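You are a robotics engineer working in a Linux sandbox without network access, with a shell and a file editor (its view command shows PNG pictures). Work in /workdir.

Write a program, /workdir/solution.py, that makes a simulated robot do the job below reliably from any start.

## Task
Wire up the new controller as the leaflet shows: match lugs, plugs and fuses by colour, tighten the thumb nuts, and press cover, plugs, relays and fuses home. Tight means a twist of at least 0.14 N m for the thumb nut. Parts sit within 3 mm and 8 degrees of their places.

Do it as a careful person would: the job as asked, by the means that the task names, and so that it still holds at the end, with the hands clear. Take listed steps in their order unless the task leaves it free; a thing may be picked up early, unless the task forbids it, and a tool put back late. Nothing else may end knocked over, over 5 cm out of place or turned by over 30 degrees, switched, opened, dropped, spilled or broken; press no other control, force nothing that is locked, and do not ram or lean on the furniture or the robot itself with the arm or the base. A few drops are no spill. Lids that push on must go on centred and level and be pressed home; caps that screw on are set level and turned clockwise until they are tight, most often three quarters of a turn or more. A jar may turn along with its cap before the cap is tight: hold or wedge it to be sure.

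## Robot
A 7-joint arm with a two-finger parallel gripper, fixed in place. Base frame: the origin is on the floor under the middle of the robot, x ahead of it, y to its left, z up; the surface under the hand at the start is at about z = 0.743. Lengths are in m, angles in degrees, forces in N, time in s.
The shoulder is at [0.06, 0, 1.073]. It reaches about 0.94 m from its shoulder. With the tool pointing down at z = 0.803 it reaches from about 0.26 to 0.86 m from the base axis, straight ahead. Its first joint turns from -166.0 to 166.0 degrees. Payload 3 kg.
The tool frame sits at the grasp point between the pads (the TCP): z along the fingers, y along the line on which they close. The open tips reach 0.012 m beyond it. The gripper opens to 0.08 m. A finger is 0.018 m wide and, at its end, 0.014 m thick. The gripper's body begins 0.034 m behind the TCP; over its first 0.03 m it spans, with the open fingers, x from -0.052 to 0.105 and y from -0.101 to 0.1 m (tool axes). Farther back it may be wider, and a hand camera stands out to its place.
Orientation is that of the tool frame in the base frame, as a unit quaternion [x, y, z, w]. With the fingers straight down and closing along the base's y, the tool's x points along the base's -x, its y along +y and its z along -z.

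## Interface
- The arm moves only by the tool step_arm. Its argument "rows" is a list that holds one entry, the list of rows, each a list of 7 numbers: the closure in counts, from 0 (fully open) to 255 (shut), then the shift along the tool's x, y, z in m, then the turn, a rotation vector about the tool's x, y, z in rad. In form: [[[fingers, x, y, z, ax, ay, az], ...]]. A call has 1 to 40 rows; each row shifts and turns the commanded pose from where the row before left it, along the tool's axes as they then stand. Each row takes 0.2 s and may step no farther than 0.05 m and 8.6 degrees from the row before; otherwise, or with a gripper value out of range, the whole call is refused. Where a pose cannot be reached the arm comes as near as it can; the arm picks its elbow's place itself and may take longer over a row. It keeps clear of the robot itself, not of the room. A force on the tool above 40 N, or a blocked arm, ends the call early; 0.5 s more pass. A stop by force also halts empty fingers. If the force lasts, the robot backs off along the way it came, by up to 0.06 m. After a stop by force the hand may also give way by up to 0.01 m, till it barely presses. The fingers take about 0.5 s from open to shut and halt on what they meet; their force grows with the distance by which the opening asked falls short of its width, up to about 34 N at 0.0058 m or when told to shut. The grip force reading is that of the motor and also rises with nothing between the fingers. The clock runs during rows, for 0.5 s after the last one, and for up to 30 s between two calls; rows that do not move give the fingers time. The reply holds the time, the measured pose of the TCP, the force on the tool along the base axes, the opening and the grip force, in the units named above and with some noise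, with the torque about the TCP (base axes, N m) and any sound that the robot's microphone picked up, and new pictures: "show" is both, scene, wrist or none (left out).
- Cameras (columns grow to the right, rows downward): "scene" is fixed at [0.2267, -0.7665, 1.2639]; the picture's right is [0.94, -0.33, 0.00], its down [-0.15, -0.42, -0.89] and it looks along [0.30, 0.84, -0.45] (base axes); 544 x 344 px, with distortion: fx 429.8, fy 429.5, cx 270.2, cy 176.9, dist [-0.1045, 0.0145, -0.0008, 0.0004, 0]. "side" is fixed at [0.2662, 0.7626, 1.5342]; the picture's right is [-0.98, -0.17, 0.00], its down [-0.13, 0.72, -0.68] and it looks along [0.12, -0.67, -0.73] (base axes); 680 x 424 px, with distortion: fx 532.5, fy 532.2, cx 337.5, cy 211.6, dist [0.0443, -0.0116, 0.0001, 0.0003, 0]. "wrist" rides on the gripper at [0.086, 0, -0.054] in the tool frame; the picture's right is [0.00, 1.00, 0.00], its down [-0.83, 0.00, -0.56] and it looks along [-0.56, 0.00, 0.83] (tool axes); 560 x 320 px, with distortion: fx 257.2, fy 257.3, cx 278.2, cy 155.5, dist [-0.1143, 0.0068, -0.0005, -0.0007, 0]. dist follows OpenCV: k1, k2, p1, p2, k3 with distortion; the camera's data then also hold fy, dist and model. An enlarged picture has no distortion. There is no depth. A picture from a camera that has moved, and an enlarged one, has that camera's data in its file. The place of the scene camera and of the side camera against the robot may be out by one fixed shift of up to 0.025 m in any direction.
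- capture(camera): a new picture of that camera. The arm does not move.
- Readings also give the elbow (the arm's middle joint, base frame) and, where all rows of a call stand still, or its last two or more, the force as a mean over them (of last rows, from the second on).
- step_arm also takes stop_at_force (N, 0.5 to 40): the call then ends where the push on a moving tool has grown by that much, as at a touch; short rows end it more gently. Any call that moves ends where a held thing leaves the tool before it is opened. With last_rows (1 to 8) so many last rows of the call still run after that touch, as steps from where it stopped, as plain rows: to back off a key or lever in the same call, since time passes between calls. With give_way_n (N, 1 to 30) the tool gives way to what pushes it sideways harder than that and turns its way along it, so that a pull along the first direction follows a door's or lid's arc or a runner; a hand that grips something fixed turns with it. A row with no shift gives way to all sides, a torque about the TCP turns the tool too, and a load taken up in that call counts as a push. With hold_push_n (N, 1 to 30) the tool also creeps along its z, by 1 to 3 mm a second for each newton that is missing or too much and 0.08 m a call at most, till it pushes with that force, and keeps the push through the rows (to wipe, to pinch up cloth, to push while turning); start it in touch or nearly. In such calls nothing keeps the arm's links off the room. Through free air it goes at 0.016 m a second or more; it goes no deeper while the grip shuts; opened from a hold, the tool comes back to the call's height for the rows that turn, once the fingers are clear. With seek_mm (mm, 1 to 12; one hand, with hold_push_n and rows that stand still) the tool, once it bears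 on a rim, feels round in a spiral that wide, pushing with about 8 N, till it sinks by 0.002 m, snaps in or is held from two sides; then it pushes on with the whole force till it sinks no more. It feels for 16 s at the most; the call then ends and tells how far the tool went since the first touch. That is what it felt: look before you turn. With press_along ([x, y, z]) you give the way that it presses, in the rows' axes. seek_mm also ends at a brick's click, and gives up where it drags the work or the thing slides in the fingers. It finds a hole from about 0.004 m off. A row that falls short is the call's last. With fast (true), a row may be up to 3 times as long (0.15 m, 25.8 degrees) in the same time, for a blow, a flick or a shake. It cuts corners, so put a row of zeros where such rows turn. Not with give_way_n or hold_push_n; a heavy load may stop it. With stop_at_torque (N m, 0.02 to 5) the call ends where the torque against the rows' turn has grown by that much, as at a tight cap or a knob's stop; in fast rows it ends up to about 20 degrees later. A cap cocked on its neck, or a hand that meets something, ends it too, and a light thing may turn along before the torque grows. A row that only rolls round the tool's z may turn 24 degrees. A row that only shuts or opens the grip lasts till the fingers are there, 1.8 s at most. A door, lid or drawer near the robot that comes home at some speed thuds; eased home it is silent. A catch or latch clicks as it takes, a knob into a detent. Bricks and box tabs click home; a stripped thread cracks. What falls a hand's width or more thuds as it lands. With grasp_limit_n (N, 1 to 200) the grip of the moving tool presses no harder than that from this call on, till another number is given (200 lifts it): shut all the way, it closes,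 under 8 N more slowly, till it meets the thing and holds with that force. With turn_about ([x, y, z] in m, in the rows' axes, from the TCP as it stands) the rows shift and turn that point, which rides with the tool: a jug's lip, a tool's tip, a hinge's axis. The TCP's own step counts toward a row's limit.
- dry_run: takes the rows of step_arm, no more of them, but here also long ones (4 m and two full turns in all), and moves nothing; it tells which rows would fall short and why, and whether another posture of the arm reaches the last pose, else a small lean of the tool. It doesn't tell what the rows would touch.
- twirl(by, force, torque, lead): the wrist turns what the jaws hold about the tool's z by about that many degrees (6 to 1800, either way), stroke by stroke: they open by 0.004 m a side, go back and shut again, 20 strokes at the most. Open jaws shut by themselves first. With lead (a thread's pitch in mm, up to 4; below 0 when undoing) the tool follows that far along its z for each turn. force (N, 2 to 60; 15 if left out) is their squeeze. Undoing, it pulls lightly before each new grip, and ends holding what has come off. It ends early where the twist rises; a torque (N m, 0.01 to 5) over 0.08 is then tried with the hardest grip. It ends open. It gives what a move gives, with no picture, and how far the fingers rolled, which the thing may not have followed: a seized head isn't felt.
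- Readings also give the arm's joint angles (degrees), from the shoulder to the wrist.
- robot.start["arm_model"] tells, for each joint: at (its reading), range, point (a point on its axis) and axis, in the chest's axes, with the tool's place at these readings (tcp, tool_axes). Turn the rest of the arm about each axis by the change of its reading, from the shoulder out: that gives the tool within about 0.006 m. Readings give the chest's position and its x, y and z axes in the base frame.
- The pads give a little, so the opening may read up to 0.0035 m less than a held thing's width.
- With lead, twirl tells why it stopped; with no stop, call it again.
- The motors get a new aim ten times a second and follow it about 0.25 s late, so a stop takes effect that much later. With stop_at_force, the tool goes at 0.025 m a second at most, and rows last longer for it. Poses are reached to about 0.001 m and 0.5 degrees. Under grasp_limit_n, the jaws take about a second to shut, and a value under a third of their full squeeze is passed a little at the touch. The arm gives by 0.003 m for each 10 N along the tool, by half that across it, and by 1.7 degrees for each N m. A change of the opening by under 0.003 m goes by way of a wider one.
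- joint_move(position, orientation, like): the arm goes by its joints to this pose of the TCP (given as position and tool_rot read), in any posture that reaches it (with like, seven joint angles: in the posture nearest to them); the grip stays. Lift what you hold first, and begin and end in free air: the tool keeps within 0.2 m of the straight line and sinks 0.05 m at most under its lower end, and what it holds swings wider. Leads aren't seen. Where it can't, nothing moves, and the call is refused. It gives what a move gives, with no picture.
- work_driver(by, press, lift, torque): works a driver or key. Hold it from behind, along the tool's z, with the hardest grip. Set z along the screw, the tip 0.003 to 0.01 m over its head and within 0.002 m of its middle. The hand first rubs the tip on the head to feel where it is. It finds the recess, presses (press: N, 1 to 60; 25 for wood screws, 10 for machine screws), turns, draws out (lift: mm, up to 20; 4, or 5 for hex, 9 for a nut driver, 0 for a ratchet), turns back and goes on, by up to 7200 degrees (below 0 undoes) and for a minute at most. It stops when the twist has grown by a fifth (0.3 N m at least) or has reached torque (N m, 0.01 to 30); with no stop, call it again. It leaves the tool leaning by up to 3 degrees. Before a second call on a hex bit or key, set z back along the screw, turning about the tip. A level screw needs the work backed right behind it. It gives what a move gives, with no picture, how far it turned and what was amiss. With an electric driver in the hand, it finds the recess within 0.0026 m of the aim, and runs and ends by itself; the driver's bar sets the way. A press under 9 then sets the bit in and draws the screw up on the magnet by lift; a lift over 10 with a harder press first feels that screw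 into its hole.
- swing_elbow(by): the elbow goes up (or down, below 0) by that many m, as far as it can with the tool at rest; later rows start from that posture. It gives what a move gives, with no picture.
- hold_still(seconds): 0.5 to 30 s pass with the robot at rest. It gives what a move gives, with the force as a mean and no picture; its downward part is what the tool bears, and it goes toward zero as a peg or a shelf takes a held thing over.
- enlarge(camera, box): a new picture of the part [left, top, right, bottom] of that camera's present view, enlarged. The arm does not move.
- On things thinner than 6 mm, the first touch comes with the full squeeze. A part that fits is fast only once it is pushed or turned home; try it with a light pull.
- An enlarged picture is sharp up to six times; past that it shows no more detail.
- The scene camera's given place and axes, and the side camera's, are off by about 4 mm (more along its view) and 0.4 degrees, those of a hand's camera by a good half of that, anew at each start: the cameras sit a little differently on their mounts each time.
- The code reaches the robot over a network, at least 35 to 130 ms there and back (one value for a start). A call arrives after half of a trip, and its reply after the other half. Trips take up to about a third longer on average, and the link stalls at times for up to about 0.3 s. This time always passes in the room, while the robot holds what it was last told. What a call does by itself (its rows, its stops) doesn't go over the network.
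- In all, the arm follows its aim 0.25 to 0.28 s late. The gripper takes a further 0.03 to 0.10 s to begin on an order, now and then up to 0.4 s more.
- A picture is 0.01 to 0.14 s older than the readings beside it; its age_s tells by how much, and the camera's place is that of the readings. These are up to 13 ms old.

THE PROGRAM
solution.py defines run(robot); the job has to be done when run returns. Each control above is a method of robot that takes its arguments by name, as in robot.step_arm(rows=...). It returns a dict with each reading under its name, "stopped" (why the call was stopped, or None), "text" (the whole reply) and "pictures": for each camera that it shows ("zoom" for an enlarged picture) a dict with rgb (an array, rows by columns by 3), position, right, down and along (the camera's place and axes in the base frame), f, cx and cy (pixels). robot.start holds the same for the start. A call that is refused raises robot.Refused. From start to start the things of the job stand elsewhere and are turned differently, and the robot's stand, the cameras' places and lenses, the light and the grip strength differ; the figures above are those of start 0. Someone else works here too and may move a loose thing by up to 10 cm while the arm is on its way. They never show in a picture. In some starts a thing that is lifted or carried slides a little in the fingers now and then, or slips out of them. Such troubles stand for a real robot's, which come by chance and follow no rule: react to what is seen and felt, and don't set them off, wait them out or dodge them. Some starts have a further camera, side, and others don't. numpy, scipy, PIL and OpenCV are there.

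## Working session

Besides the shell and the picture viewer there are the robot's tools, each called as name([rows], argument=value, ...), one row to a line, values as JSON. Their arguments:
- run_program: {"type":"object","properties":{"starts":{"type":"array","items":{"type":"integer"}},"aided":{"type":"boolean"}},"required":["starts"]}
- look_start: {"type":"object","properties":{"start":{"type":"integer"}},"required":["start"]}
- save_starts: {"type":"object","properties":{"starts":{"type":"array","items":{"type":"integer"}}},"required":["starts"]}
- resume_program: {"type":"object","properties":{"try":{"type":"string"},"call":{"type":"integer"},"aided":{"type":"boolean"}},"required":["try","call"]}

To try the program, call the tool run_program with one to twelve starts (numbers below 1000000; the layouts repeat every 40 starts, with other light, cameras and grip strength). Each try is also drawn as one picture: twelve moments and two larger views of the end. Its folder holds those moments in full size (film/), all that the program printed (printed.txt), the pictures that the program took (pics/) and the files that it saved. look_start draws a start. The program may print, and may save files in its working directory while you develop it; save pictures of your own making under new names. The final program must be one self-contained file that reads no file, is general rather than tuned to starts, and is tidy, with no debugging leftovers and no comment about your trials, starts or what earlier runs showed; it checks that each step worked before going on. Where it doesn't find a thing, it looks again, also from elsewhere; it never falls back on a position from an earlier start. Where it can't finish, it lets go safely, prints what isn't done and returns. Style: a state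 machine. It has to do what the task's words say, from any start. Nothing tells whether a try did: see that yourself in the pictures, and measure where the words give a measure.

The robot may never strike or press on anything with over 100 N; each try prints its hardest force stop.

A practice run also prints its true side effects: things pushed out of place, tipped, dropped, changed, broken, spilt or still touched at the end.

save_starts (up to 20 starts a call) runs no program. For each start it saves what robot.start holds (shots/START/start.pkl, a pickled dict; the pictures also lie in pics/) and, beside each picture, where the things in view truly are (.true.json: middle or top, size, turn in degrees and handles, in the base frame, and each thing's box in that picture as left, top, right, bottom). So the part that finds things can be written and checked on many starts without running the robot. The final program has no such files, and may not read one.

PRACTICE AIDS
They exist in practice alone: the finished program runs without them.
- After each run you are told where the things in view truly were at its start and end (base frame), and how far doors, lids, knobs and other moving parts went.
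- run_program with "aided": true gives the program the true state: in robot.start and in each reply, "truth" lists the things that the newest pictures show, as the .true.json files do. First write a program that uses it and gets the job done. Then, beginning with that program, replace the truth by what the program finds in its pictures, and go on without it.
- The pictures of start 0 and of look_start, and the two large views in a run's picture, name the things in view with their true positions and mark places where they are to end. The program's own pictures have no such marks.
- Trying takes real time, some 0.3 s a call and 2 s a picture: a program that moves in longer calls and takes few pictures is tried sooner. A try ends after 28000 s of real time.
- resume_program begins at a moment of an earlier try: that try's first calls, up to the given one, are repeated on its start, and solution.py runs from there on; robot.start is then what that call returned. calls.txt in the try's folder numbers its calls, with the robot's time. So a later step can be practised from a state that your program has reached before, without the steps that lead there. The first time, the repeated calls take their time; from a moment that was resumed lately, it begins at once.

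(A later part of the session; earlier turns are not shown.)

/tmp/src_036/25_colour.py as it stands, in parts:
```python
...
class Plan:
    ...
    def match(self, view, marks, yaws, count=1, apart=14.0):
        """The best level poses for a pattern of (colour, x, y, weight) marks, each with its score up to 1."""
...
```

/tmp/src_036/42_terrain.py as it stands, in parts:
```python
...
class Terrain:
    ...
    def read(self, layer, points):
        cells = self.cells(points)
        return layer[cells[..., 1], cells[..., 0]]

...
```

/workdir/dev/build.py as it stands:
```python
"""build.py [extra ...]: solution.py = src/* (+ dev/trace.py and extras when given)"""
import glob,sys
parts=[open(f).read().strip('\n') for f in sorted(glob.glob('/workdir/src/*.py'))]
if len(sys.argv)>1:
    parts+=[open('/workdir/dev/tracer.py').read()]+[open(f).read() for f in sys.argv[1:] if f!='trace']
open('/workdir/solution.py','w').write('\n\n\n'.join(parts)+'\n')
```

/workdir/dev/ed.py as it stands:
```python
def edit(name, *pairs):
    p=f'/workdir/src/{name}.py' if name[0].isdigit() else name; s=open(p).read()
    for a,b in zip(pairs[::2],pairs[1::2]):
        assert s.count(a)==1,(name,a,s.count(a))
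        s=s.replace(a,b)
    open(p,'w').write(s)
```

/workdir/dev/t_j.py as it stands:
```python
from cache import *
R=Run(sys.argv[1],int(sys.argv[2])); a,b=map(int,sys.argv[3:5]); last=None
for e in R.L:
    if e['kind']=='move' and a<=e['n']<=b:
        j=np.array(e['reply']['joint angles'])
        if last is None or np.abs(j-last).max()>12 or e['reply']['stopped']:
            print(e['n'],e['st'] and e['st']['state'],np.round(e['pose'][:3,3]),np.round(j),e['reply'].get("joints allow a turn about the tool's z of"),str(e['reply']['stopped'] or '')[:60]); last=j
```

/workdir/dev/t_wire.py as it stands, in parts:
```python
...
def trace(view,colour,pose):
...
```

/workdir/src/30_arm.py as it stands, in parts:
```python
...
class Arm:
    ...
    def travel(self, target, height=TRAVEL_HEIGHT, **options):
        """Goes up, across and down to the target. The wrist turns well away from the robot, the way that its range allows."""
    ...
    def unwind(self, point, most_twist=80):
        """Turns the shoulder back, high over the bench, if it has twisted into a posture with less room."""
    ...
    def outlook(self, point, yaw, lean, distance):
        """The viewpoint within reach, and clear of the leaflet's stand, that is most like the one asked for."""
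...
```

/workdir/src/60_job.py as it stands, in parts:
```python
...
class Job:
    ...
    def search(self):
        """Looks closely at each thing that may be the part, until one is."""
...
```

```bash
cd /workdir/dev; for s in 162 160 153 178 167 133 161 145; do echo "--- $s"; grep -E "COVER base|^cover:|OUT OF|SKIP|route" ../runs/037_start$s/trace.txt | cut -c1-110 | head -16; done
```

```text
--- 162
   COVER base [194.6 645.7 751.8] [0.   0.02 1.  ]
   route cost 2.4 w44/53 y175 l-0 m54 -> seat y90 l-0 m27 coil None
cover: scripted drop
   COVER base [302.4 441.9 761.5] [-0.07 -0.03  1.  ]
   route cost 2.9 w44/54 y-76 l0 m27 -> seat y90 l-0 m27 coil None
cover: it does not go in
cover: it does not go in
   COVER base [301.2 440.7 760.9] [-0.08 -0.03  1.  ]
   route cost 2.9 w44/54 y104 l-1 m51 -> seat y90 l-0 m27 coil None
cover: it does not go in
cover: it does not go in
OUT OF TIME
--- 160
   COVER base [576.8 379.3 751.7] [-0.    0.04  1.  ]
   route cost 2.7 w44/53 y-1 l-0 m56 -> seat y90 l-0 m25 coil None
cover: scripted drop
   COVER base [501.4 110.7 757.1] [-0.07 -0.01  1.  ]
   route cost 2.8 w44/54 y71 l-2 m45 -> seat y90 l0 m25 coil None
cover: it does not go in
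cover: it does not go in
   COVER base [494.7  96.7 750.8] [-0.16  0.03  0.99]
   route cost 3.6 w44/54 y71 l-2 m43 -> seat y90 l0 m25 coil None
cover: it does not go in
cover: it does not go in
OUT OF TIME
--- 153
   COVER base [237.3 678.8 751.3] [0.   0.04 1.  ]
   route cost 2.7 w44/53 y-2 l0 m47 -> seat y90 l-0 m45 coil None
cover: scripted drop
cover: it is not seen at its seat
   COVER base [326.  354.2 776.9] [ 0.24 -0.06  0.97]
   route cost 4.3 w44/55 y71 l1 m48 -> seat y90 l-0 m45 coil None
--- 178
   COVER base [ 631.4 -187.5  752.1] [0.   0.01 1.  ]
   route cost 3.1 w44/53 y158 l-0 m60 -> seat y90 l-0 m13 coil None
cover: scripted drop
   COVER base [ 307.7 -278.6  726.5] [-0.05 -0.01  1.  ]
   route none
cover: there was no room to grip it
   COVER base [ 306.3 -279.1  725.4] [0.01 0.01 1.  ]
   route none
cover: there was no room to grip it
   COVER base [ 343.  -284.4  720.7] [0.25 0.07 0.96]
   route none
cover: there was no room to grip it
   COVER base [ 350.3 -280.   728.5] [-0.07 -0.02  1.  ]
   route none
cover: there was no room to grip it
   COVER base [ 343.2 -285.6  721.5] [0.22 0.06 0.97]
--- 167
   COVER base [330.3 696.1 751.5] [-0.    0.01  1.  ]
   route cost 2.3 w44/53 y206 l0 m27 -> seat y90 l0 m37 coil None
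cover: scripted drop
   COVER base [409.7 307.  727.2] [-0.06  0.03  1.  ]
   route none
cover: there was no room to grip it
   COVER base [400.4 304.3 746.8] [-0.25  0.09  0.96]
   route none
cover: there was no room to grip it
   COVER base [395.9 317.9 760.1] [-0.32  0.09  0.94]
   route cost 5.1 w44/55 y79 l2 m47 -> seat y90 l-0 m37 coil None
cover: the fingers do not hold it as planned
   COVER base [377.  299.8 740.6] [-0.    0.01  1.  ]
   route none
cover: there was no room to grip it
   COVER base [391.3 327.6 751.4] [-0.08  0.01  1.  ]
--- 133
   COVER base [322.  577.5 751.6] [0.   0.02 1.  ]
   route cost 2.4 w44/53 y167 l0 m57 -> seat y90 l-0 m48 coil None
cover: scripted drop
   COVER base [370.4 303.7 770. ] [ 0.31 -0.02  0.95]
   route cost 6.4 w44/55 y70 l5 m47 -> seat y90 l0 m48 coil None
   route cost 5.6 w44/55 y67 l9 m49 -> seat y90 l0 m48 coil None
cover: the fingers do not hold it as planned
   COVER base [370.1 306.4 773.6] [0.31 0.03 0.95]
   route cost 6.0 w44/55 y67 l9 m49 -> seat y90 l0 m48 coil None
cover: the fingers do not hold it as planned
   COVER base [567.2 104.  738.5] [-0.08 -0.04  1.  ]
cover: there was no room to grip it
   COVER base [369.4 306.2 773.9] [0.36 0.01 0.93]
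   route cost 6.6 w44/55 y66 l9 m51 -> seat y90 l0 m47 coil None
cover: the fingers do not hold it as planned
   COVER base [375.7 303.2 770.7] [ 0.28 -0.05  0.96]
--- 161
cover: the arm fell short of its goal
   COVER base [620.9 416.4 751.5] [-0.    0.03  1.  ]
   route cost 2.5 w44/53 y179 l0 m48 -> seat y90 l0 m25 coil None
cover: scripted drop
   COVER base [446.5 148.8 748.2] [-0.25  0.01  0.97]
   route cost 7.3 w44/55 y88 l-0 m42 -> seat y90 l0 m26 coil None
   route cost 6.5 w44/55 y88 l1 m42 -> seat y90 l0 m26 coil None
cover: the fingers do not hold it as planned
   COVER base [445.6 134.1 754.2] [-0.27  0.01  0.96]
   route cost 5.6 w44/55 y88 l-0 m41 -> seat y90 l-0 m25 coil None
cover: it does not go in
cover: it does not go in
   COVER base [374.4  53.9 747.4] [-0.06 -0.05  1.  ]
   route none
cover: there was no room to grip it
cover: it is not home yet
--- 145
   COVER base [376.  736.3 751. ] [0.   0.03 1.  ]
   route cost 3.7 w44/53 y-11 l-0 m20 -> seat y90 l0 m45 coil None
cover: scripted drop
   COVER base [418.4 369.6 753.1] [-0.02 -0.03  1.  ]
   route cost 3.2 w44/51 y89 l-2 m52 -> seat y90 l0 m45 coil None
cover: it does not go in
cover: it does not go in
   COVER base [408.6 380.2 756.6] [ 0.   -0.03  1.  ]
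   route cost 2.3 w44/53 y89 l-2 m52 -> seat y90 l-0 m45 coil None
cover: it does not go in
cover: it does not go in
OUT OF TIME
```

```bash
cd /workdir/dev && cat ends.py; python ends.py 37; cat stats.py | head -40
```

```text
"""ends.py run : last views of fuses and relays"""
from cache import *
P=allparts(); ims=[];lab=[]
for R in runs(sys.argv[1]):
    vs=list(R.views('look_at_seat'))
    for name in ('green fuse','orange fuse'):
        p=P[name]; c=p.middle(p.seat); w=[v for v in vs if norm(v.e['point']-c)<1]
        ims.append(crop(w[-1],[],c,(56,50),130) if w else np.zeros((10,10,3),np.uint8)); lab.append(str(R.start))
sheet(ims,8,labels=lab)
import json,glob,pickle,collections,numpy as np
for s in range(40):
    th={}
    for f in glob.glob(f'shots/{s}/pics/*.true.json'):
        for t in json.load(open(f))['things']:
            th[(t['name'],tuple(t.get('centre',t.get('top'))))]=t
    d=pickle.load(open(f'shots/{s}/start.pkl','rb'))
    pl=[t for k,t in th.items() if 'plug' in k[0]]
    w=d['pictures']['wrist']
    print(s,len(th),len(d['pictures']),np.round(d['position'],2),'yaw',round(np.mean([t['yaw'] for t in pl])),np.round(np.mean([t['centre'][:2] for t in pl],0),2),'rel',[(t['tilt'],t['centre'][2]) for k,t in th.items() if 'relay' in k[0]],'odd',[(k[0][:6],t['tilt'],t['centre'][2]) for k,t in th.items() if 'relay' not in k[0] and 'plug' not in k[0] and t['tilt']>2],w['rgb'].shape[:2],w['f'])
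```

View /tmp/m.png

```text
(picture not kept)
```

```bash
cd /workdir/dev && cat cache.py seq.py; ls ../runs/037_start162/film; python seq.py 37 identify 0.5 4 162:30:90:2 160:30:90:2 178:30:90:2 167:30:90:2 133:30:90:2 161:30:90:2 145:30:90:2 153:30:90:2
```

```text
"""samples(run, where-prefix, part-substring): small cached lists of (start, state entry, view)"""
from replan import *
def mkview(e,m):
    G=e['given']
    v=View(dict(rgb=cv2.imdecode(np.frombuffer(e['png'],np.uint8),1)[:,:,::-1],f=e['f'],cx=e['centre'][0],cy=e['centre'][1],position=G[:3,3]/1000,right=G[:3,0],along=G[:3,2]),m,hand_shapes(m.to_work@inverse(e['mount']['to_work'])@e['pose'],e['width']))
    v.e=e; v.hand=e['pose']; return v
class Run:
    def __init__(s,run,start):
        s.d=f'/workdir/runs/{int(run):03d}_start{start}'; s.start=start; s.L=readlog(s.d); s.m=Mount(); s.m.__dict__.update([e for e in s.L if 'mount' in e][-1]['mount'])
        s.E={e['number']:e for e in s.L if e['kind']=='view'}
        st=None
        for e in s.L:
            if e['kind']=='state': st=e
            e['st']=st
    def view(s,number):
        e=s.E[number]; v=mkview(e,s.m); P=allparts()
        if e['st']: v.screens+=scenery([P[k] for k in e['st']['done'] if k!=e['st']['part']])
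        return v
    def at(s,n): return s.view([k for k,e in s.E.items() if e['n']<=n][-1])
    def views(s,where,part=''):
        for k,e in s.E.items():
            nx=s.E.get(k+1)
            if nx and nx['n']==e['n']+2 and nx['where']==e['where'] and np.allclose(nx['point'],e['point']) and gap(nx['pose'],e['pose'])[1]<2: continue
            if e['where'].startswith(where) and e['st'] and part in (e['st']['part'] or ''): yield s.view(k)
    def states(s,name,part=''): return [e for e in s.L if e['kind']=='state' and e['state']==name and part in (e['part'] or '')]
    def arm(s):
        r=FakeRobot(); r.start=dict(s.L[0]['start']); r.start['pictures']['wrist']['rgb']=np.zeros(s.L[0]['shape'],np.uint8)
        a=Arm(r); a.mount=s.m; return a
def runs(run,starts=None):
    for d in sorted(glob.glob(f'/workdir/runs/{int(run):03d}_start*')):
        s=int(d.split('start')[1])
        if not starts or s in starts: yield Run(run,s)
"""seq.py run pattern scale cols start:from:to ... : views whose origin matches"""
from lib import *
import re
ims=[];lab=[]
for a in sys.argv[5:]:
    s,n0,n1=map(int,a.split(':')[:3]); mx=int((a.split(':')+[99])[3])
    for v in [v for v in logviews(f'/workdir/runs/{int(sys.argv[1]):03d}_start{s}') if n0<=v.e['n']<=n1 and re.match(sys.argv[2],v.e['where'])][:mx]:
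        ims.append(bgr(v,float(sys.argv[3]))); lab.append(f"{s} #{v.e['n']} {v.e['where'].split('<')[0]}")
sheet(ims,int(sys.argv[4]),labels=lab)
00_0s.png
01_18s.png
02_40s.png
03_63s.png
04_88s.png
05_135s.png
06_163s.png
07_222s.png
08_280s.png
09_338s.png
10_425s.png
11_480s.png
```

View /tmp/m.png

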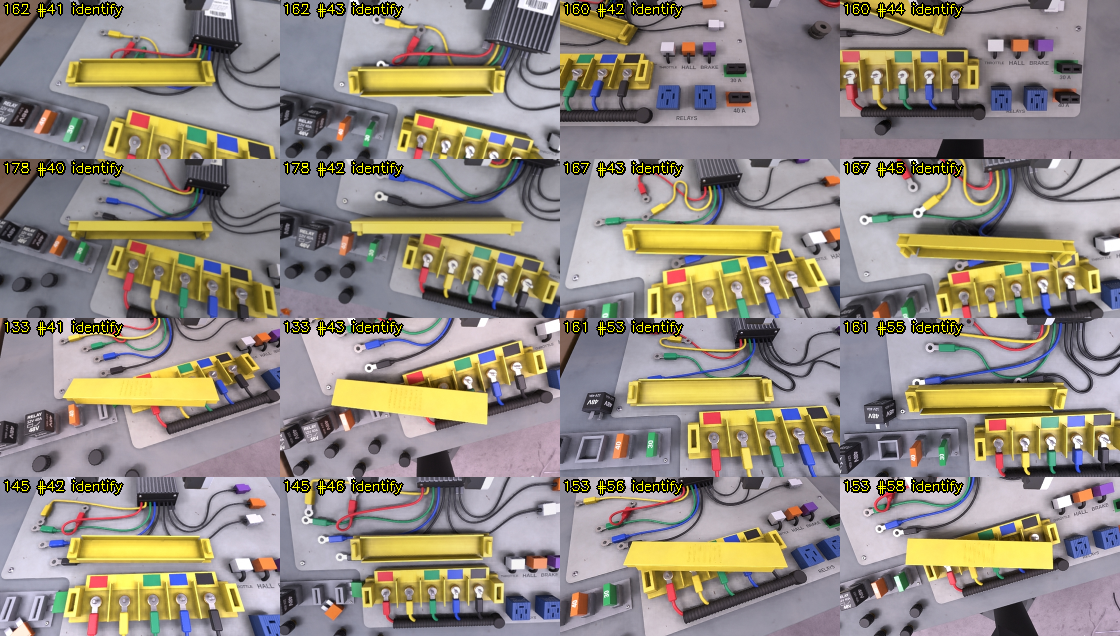

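```bash
cd /workdir/dev && cat > t_slips.py <<'EOF'
import glob,re,collections
n=0; cov=0; C=collections.Counter()
for d in sorted(glob.glob('/workdir/runs/0*_start*')):
    try: T=open(d+'/trace.txt').read().split('\n')
    except: continue
    part=None; st=None; last=None
    cov+=any(l.startswith('== pick_up cover') for l in T)
    for l in T:
        m=re.match(r'== (\w+) (.*) \(after',l)
        if m:
            st,part=m.groups()
            if st=='pick_up': C[part.split()[-1] if 'relay' not in part else 'relay']+=1
        if re.search('left the|slipped|has left|leaves',l) and l.startswith('  #'): print(d[-12:],st,part,l[:170])
print(cov,C)
EOF
python t_slips.py | cut -c1-230
```

```text
/021_start40 pick_up thumb nut on the green stud   #311 t527 travel<carry p[-54.3 242.5  74.6] y200 l0 d[0. 0. 0.] F[ 0.1 -0.3 -0.3] w0.0/17 stopped in row 9: the held thing left the tool; the commanded pose is now the 
/021_start46 pick_up green fuse   #1102 t1873 pick_up p[-35.3 191.7  45. ] y-5 l14 d[0. 0. 0.] F[ 0.1  0.8 -0.2] w0.0/21 stopped in row 3: the held thing left the tool; the commanded pose is now the mea
/021_start46 pick_up green fuse   #1125 t1930 pick_up p[-34.2 191.8  49.1] y177 l17 d[0. 0. 0.] F[0.4 0.  0.2] w0.0/21 stopped in row 3: the held thing left the tool; the commanded pose is now the measu
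/021_start46 pick_up green fuse   #1152 t1987 pick_up p[-29.3 190.4  49.6] y-3 l28 d[0. 0. 0.] F[0.1 0.4 0. ] w0.0/21 stopped in row 3: the held thing left the tool; the commanded pose is now the measur
/021_start46 pick_up green fuse   #1170 t2022 pick_up p[-31.8 190.   55.2] y-2 l13 d[0. 0. 0.] F[ 0.4 -0.8  0.4] w0.0/21 stopped in row 3: the held thing left the tool; the commanded pose is now the mea
/021_start46 pick_up green fuse   #1189 t2062 pick_up p[-29.6 190.6  56.8] y179 l11 d[0. 0. 0.] F[ 0.6 -0.1  0.3] w0.1/21 stopped in row 3: the held thing left the tool; the commanded pose is now the me
/021_start49 pick_up thumb nut on the yellow stud   #456 t725 travel<carry p[-27.3 117.9  75.5] y-9 l0 d[0. 0. 0.] F[-0.4 -0.6  0.2] w0.1/15 stopped in row 14: the held thing left the tool; the commanded pose is now the 
/021_start51 pick_up black lug   #38 t73 travel<carry p[ 55.3 -29.7  50. ] y85 l9 d[0. 0. 0.] F[0.6 0.3 0.3] w0.0/27 stopped in row 29: the held thing left the tool; the commanded pose is now the measu
/022_start86 pick_up green fuse   #197 t378 pick_up p[-35.1 191.8  54. ] y175 l13 d[0. 0. 0.] F[-0.2 -0.4  1.3] w0.1/25 stopped in row 3: the held thing left the tool; the commanded pose is now the meas
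/022_start86 pick_up green fuse   #215 t416 pick_up p[-34.5 192.4  51.9] y-3 l20 d[0. 0. 0.] F[0.5 0.6 0.6] w0.2/25 stopped in row 3: the held thing left the tool; the commanded pose is now the measured
/024_start86 None None   #201 t385 _carry p[-41.1 191.2  49.9] y175 l14 d[0. 0. 0.] F[-0.1 -0.6  0.8] w0.0/25 stopped in row 5: the held thing left the tool; the commanded pose is now the measu
/026_start86 pick_up green fuse   #203 t382 pick_up p[-35.5 191.7  46.9] y175 l14 d[0. 0. 0.] F[-0.   0.1 -0.4] w0.0/25 stopped in row 3: the held thing left the tool; the commanded pose is now the meas
/026_start86 pick_up green fuse   #227 t439 pick_up p[-42.9 192.8  51.7] y-3 l19 d[0. 0. 0.] F[-0.3  0.7 -0.2] w0.0/25 stopped in row 3: the held thing left the tool; the commanded pose is now the measu
028_start140 put_in thumb nut on the green stud   #386 t694 roll_to<run_down p[-0.1  0.2 43.3] y137 l0 d[0. 0. 0.] F[ 0.1 -0.8  0.6] w20.2/4 stopped in row 3: the held thing left the tool; the commanded pose is now the
028_start143 pick_up thumb nut on the black stud   #186 t323 travel<carry p[-40.8  31.6  74.2] y6 l1 d[0. 0. 0.] F[-1.  -2.  -0.7] w0.0/29 stopped in row 16: the held thing left the tool; the commanded pose is now the m
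028_start143 put_in thumb nut on the red stud   #520 t923 settle<start_thread p[ 1.6 83.6 65.1] y183 l2 d[0. 0. 0.] F[0.5 0.8 0.9] w0.0/29 stopped in row 1: the held thing left the tool; the commanded pose is now the
028_start144 pick_up green fuse   #716 t1359 travel<carry p[ 94.6 169.3  99.2] y69 l2 d[0. 0. 0.] F[ 0.5 -0.6 -0.7] w0.3/22 stopped in row 14: the held thing left the tool; the commanded pose is now the
028_start145 pick_up orange fuse   #1019 t1934 travel<carry p[80.2 55.9 99.9] y49 l44 d[0. 0. 0.] F[-1.1 -0.9  0.4] w0.0/16 stopped in row 12: the held thing left the tool; the commanded pose is now the 
028_start146 pick_up blue lug   #47 t76 travel<carry p[91.3 17.2 50.3] y-61 l0 d[0. 0. 0.] F[ 0.1  0.6 -0.3] w0.0/19 stopped in row 5: the held thing left the tool; the commanded pose is now the measu
028_start146 pick_up green fuse   #683 t1267 travel<carry p[152.5 110.9 100.3] y1 l47 d[0. 0. 0.] F[-0.1 -1.1  1.1] w0.4/19 stopped in row 9: the held thing left the tool; the commanded pose is now the 
029_start156 pick_up green fuse   #777 t1432 travel<carry p[120.4 189.1  35.8] y-60 l0 d[0. 0. 0.] F[-0.6  0.   0.3] w0.0/24 heard: thud | stopped in row 24: the held thing left the tool; the commanded 
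036_start157 put_in thumb nut on the green stud   #426 t762 travel<start_thread p[ 2.   1.1 67.2] y170 l2 d[0. 0. 0.] F[ 0.5 -0.5 -0.2] w0.1/29 stopped in row 2: the held thing left the tool; the commanded pose is now 
036_start159 pick_up relay 1   #608 t1080 travel<carry p[-12.3 173.9 100.3] y0 l1 d[0. 0. 0.] F[ 0.3 -2.  -0.1] w0.0/32 heard: thud, thud | stopped in row 8: the held thing left the tool; the command
036_start162 pick_up cover   #725 t1312 travel<carry p[ 1.4 -0.5 91.5] y90 l0 d[0. 0. 0.] F[-0.7  0.3  1.1] w0.0/22 stopped in row 22: the held thing left the tool; the commanded pose is now the me
036_start178 pick_up relay 1   #908 t1500 travel<carry p[-10.4 257.7 101.2] y90 l1 d[0. 0. 0.] F[ 0.  -0.7 -0.7] w0.0/27 stopped in row 7: the held thing left the tool; the commanded pose is now the 
036_start190 pick_up blue lug   #77 t138 pick_up p[101.1 140.4  45. ] y-99 l1 d[0. 0. 0.] F[-0.5  1.1 -0.4] w0.2/17 stopped in row 3: the held thing left the tool; the commanded pose is now the measur
72 Counter({'lug': 599, 'stud': 321, 'plug': 169, 'fuse': 165, 'relay': 139, 'cover': 109})
```

```bash
cd /workdir/dev && W=170 ./tt.sh 37 161 8 30 'xxxx' | head -50; python t_j.py 37 161 10 24; cat ../src/16_parts.py
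```

```text
 #8 view 3 locate_board<find_board at [5 -190 20]
 #9 t17 travel<locate_board p[6.2 -184.2 109.6] y90 l0 d[1.2 -0.4 -0.5] F[0. 0.2 1.5] w80.1/0 
 #10 view 4 locate_board<find_board at [5 -200 20]
 #11 t20 travel<locate_board p[-3.5 151.9 98. ] y105 l30 d[0. -0.8 -1.9] F[0.1 0.3 0.6] w80.1/0 
 #12 view 5 locate_board<find_board at [12 95 20]
== search cover (after call 12, cpu 3)
 #13 t24 travel<look_around p[144.3 358.7 236.4] y0 l3 d[-0.3 -1.3 0.3] F[0.7 0.1 -0.1] w80.1/0 
 #14 view 6 look_around<search at [210. 360. 5.]
 fit lying_pose q0.98 at[246.5 366.5 20.4] x[1. -0.02 -0. ] z[0. -0. 1.]
 #15 t27 travel<identify p[221.4 357.3 202.6] y67 l4 d[0. 0. 0.] F[0.4 -0.9 0. ] w80.1/0 SHORT row 10: joint 1 at its end; short by 0.008 m and 7.0 degrees)
 #16 t27 travel<identify p[222.5 357.3 202.3] y67 l4 d[0. 0. 0.] F[-0.2 -0.3 1.1] w80.1/0 SHORT row 1: joint 1 at its end; short by 0.008 m and 7.0 degrees)
cover: the arm fell short of its goal
== recover cover (after call 16, cpu 3)
 #17 t28 let_go<let_go_safely p[222.5 357.3 202.3] y67 l4 d[0. 0. 0.] F[-0.4 0.2 -0.3] w80.1/0 
 #18 t29 let_go<let_go_safely p[223.3 355.6 216.2] y67 l4 d[0. 0. 0.] F[-0.3 0.4 0.3] w80.1/0 SHORT row 2: joint 1 at its end; short by 0.008 m and 0.0 degrees)
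 #19 t30 let_go_safely<recover p[223.2 355.5 216. ] y67 l4 d[-0.1 -0.1 -0.2] F[0.3 -0. -0.1] w80.1/0 
 #20 t32 let_go_safely<recover p[223.2 355.5 216. ] y67 l4 d[-0.1 -0.1 -0.2] F[-0.1 -0. -0.2] w60.0/0 
 #21 t33 travel<unwind p[98.6 230.9 198.1] y34 l0 d[-0.4 0.1 2.5] F[0.2 0.4 0.2] w60.0/0 
 #22 t37 unwind<recover p[99.2 231.2 225.9] y34 l0 d[0. 0. 0.] F[1.3 -0.9 1.8] w60.0/0 
== search cover (after call 22, cpu 4)
 #23 t39 travel<look_around p[143.6 359.5 236.7] y0 l3 d[-1. -0.5 0.6] F[1. 0.1 1. ] w60.0/0 
 #24 view 7 look_around<search at [210. 360. 5.]
 fit lying_pose q0.99 at[243.5 366.5 21. ] x[-1. 0.02 -0.01] z[-0.01 0. 1. ]
 #25 t42 travel<identify p[242.7 358.3 194.7] y89 l5 d[-0.6 -0.4 1.2] F[0.4 -0.2 0. ] w60.0/0 
 #26 view 8 identify<_c at [244. 367. 21.]
 fit identify q1.00 at[246.1 366.8 20.4] moved[-0. 0.3 -0.6 -1.4 0.7 0. ]
 fit identify q1.00 at[246.7 366.8 20.6] x[-1. 0.01 0.01] z[0.01 0.04 1. ]
 #27 t44 travel<identify p[247.3 385.8 191.4] y89 l14 d[0.3 -0.2 -0.7] F[0.2 0.9 0.6] w60.0/0 
 #28 view 9 identify<_c at [247. 367. 21.]
 fit identify q1.00 at[246.2 366.7 20.3] moved[-0.4 1.1 0.2 0.2 -0.5 -0.2]
 fit identify q1.00 at[245.9 366.7 20.4] x[-1. 0.02 -0. ] z[-0. 0.03 1. ]
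 COVER base [620.9 416.4 751.5] [-0. 0.03 1. ]
== plan cover (after call 28, cpu 7)
 route cost 2.5 w44/53 y179 l0 m48 -> seat y90 l0 m25 coil None
== approach cover (after call 28, cpu 7)
 #29 t50 travel<approach p[245.3 366.5 71.6] y179 l0 d[-0.6 -0.3 1.2] F[0. 0. 0.3] w53.5/0 
 #30 view 10 approach at [246. 366. 8.]
 fit approach q1.00 at[246.3 366.5 20.5] moved[0.4 -0.2 0. 1. 0.2 0. ]
 fit approach q1.00 at[246.1 366.6 20.6] moved[-0.2 0.1 0.1 -0.8 -0. 0. ]
== pick_up cover (after call 30, cpu 7)
11 None [ -3. 152.  98.] [ 146.  -25. -106.  148.  -61.   62.  -16.] [140.0, -200.0] 
13 search [144. 359. 236.] [ 162.  -37. -111.  109.  -42.   61.   69.] [50.0, -290.0] 
15 search [221. 357. 203.] [164. -79. -89.  89. -80.  94.   7.] [110.0, -210.0] 
21 recover [ 99. 231. 198.] [131. -73. -85. 130. -74.  83.  47.] [110.0, -250.0] 
22 recover [ 99. 231. 226.] [ 36.   0.  -2. 135.   0.  45.  -0.] None 
23 search [144. 359. 237.] [ 42.  16.  -0. 112.  -2.  50.  44.] [80.0, -260.0] 
# --------------------------------------------------------------------------- the shapes of the loose parts

def strain_relief(x):
    return Solid(apply(shift(x, 0, 0) @ turn(Y, -90), np.vstack([circle(3.6, 0, 8), circle(2.5, 6, 8)])), traced=False)


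# Lug: origin in the middle of the sleeve, x towards the ring.
RING = np.array([27.0, 0.0, 0.0])
SLEEVE = box(25.8, 11.3, 10.8, bevel=1.9)
SHANK = Shape([SLEEVE, box((13, 21), 7.8, 2), strain_relief(-13)], spacing=0.9)
EYELET = Shape([cylinder(7.6, (-0.3, 1.0))], [circle(3.45, 1.0)], spacing=0.9)
LUG = Shape([*SHANK.solids, cylinder(7.6, (-0.3, 1.0), at=RING)], [circle(3.45, 1.0) + RING], spacing=0.9)

# Plug: origin in the middle of the body, x towards the nose.
PLUG = Shape([box(22, 20, 12.6, bevel=1.0), box((9, 21), 15.3, 8.3, bevel=1.0), strain_relief(-11)], spacing=0.9)

# Thumb nut: origin in the middle of its foot.
NUT = Shape([Solid(np.vstack([circle(9.4, 6.2), circle(10.3, 7.1), circle(10.3, 19.1), circle(9.4, 20)])),
             cylinder(7.0, (0, 6.7))], spacing=0.9)

# Cover: origin in the middle of its top, x along it.
COVER = Shape([box(242, 44, (-2.5, 0), bevel=0.8), box(202, 42, (-17, -2.5), traced=False)]
              + [box(16, 36, (-17, -2.5), at=(x, 0, 0), traced=False) for x in (-113, 113)]
              + [box(5, 22, (-24, -17), at=(x, 0, 0), traced=False) for x in (-113, 113)], spacing=2.5)

# Relay: origin in the middle of the case, pins down, x towards the pin that stands crosswise.
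RELAY = Shape([box(30.4, 28.2, (-11.6, 14.6), bevel=0.5), box(30.2, 28.0, (-14.2, -11.6)),
               box(0.8, 6.3, (-24.8, -14), at=(8.6, 0, 0))]
              + [box(6.3, 0.8, (-24.8, -14), at=p) for p in ((-8.6, 0, 0), (0, 8.6, 0), (0, -8.6, 0))])
RELAY_FACES = [Face(14.6 * Z, X, (28, 28), [(7.5, 12.2, 10, 0.5), (1.2, 5, 10, 0.25), (-5.3, -1.2, 9, 0.2), (-12.4, -6.9, 7, 0.55)]),
               Face(-14.2 * Z, X, (28, 28))] + [Face(middle, Z, (28, 28), [(6, 10.2, 9.5, 0.2), (-6.4, 0.9, 8.6, 0.45)])
                                                for middle in (15.2 * X, -15.2 * X, 14.1 * Y, -14.1 * Y)]

# Fuse: origin in the middle of the body, blades down, x along its width.
FUSE = Shape([box(28.8, 7.9, (-11, 9.3), bevel=0.8), box(29.4, 8.7, (9.3, 11), bevel=0.5)]
             + [box(8, 0.8, (-23, -11), at=(x, 0, 0)) for x in (-8, 8)], spacing=0.9)
FUSE_FACES = [Face(11 * Z, Y, (28, 8), [(-3, 3, 4.7, 0.55)]), Face(-11 * Z, Y, (28, 8))]
```

```bash
cd /workdir/dev && python - <<'EOF'
from ed import edit
edit('60_job','''                try:
                    self.arm.travel(self.arm.outlook(point, yaw, lean, 320))''','''                try:
                    self.arm.unwind(point)
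                    self.arm.travel(self.arm.outlook(point, yaw, lean, 320))''')
EOF
cd .. && python dev/build.py trace && cp -r src /tmp/src_038
```

```text
(no output)
```

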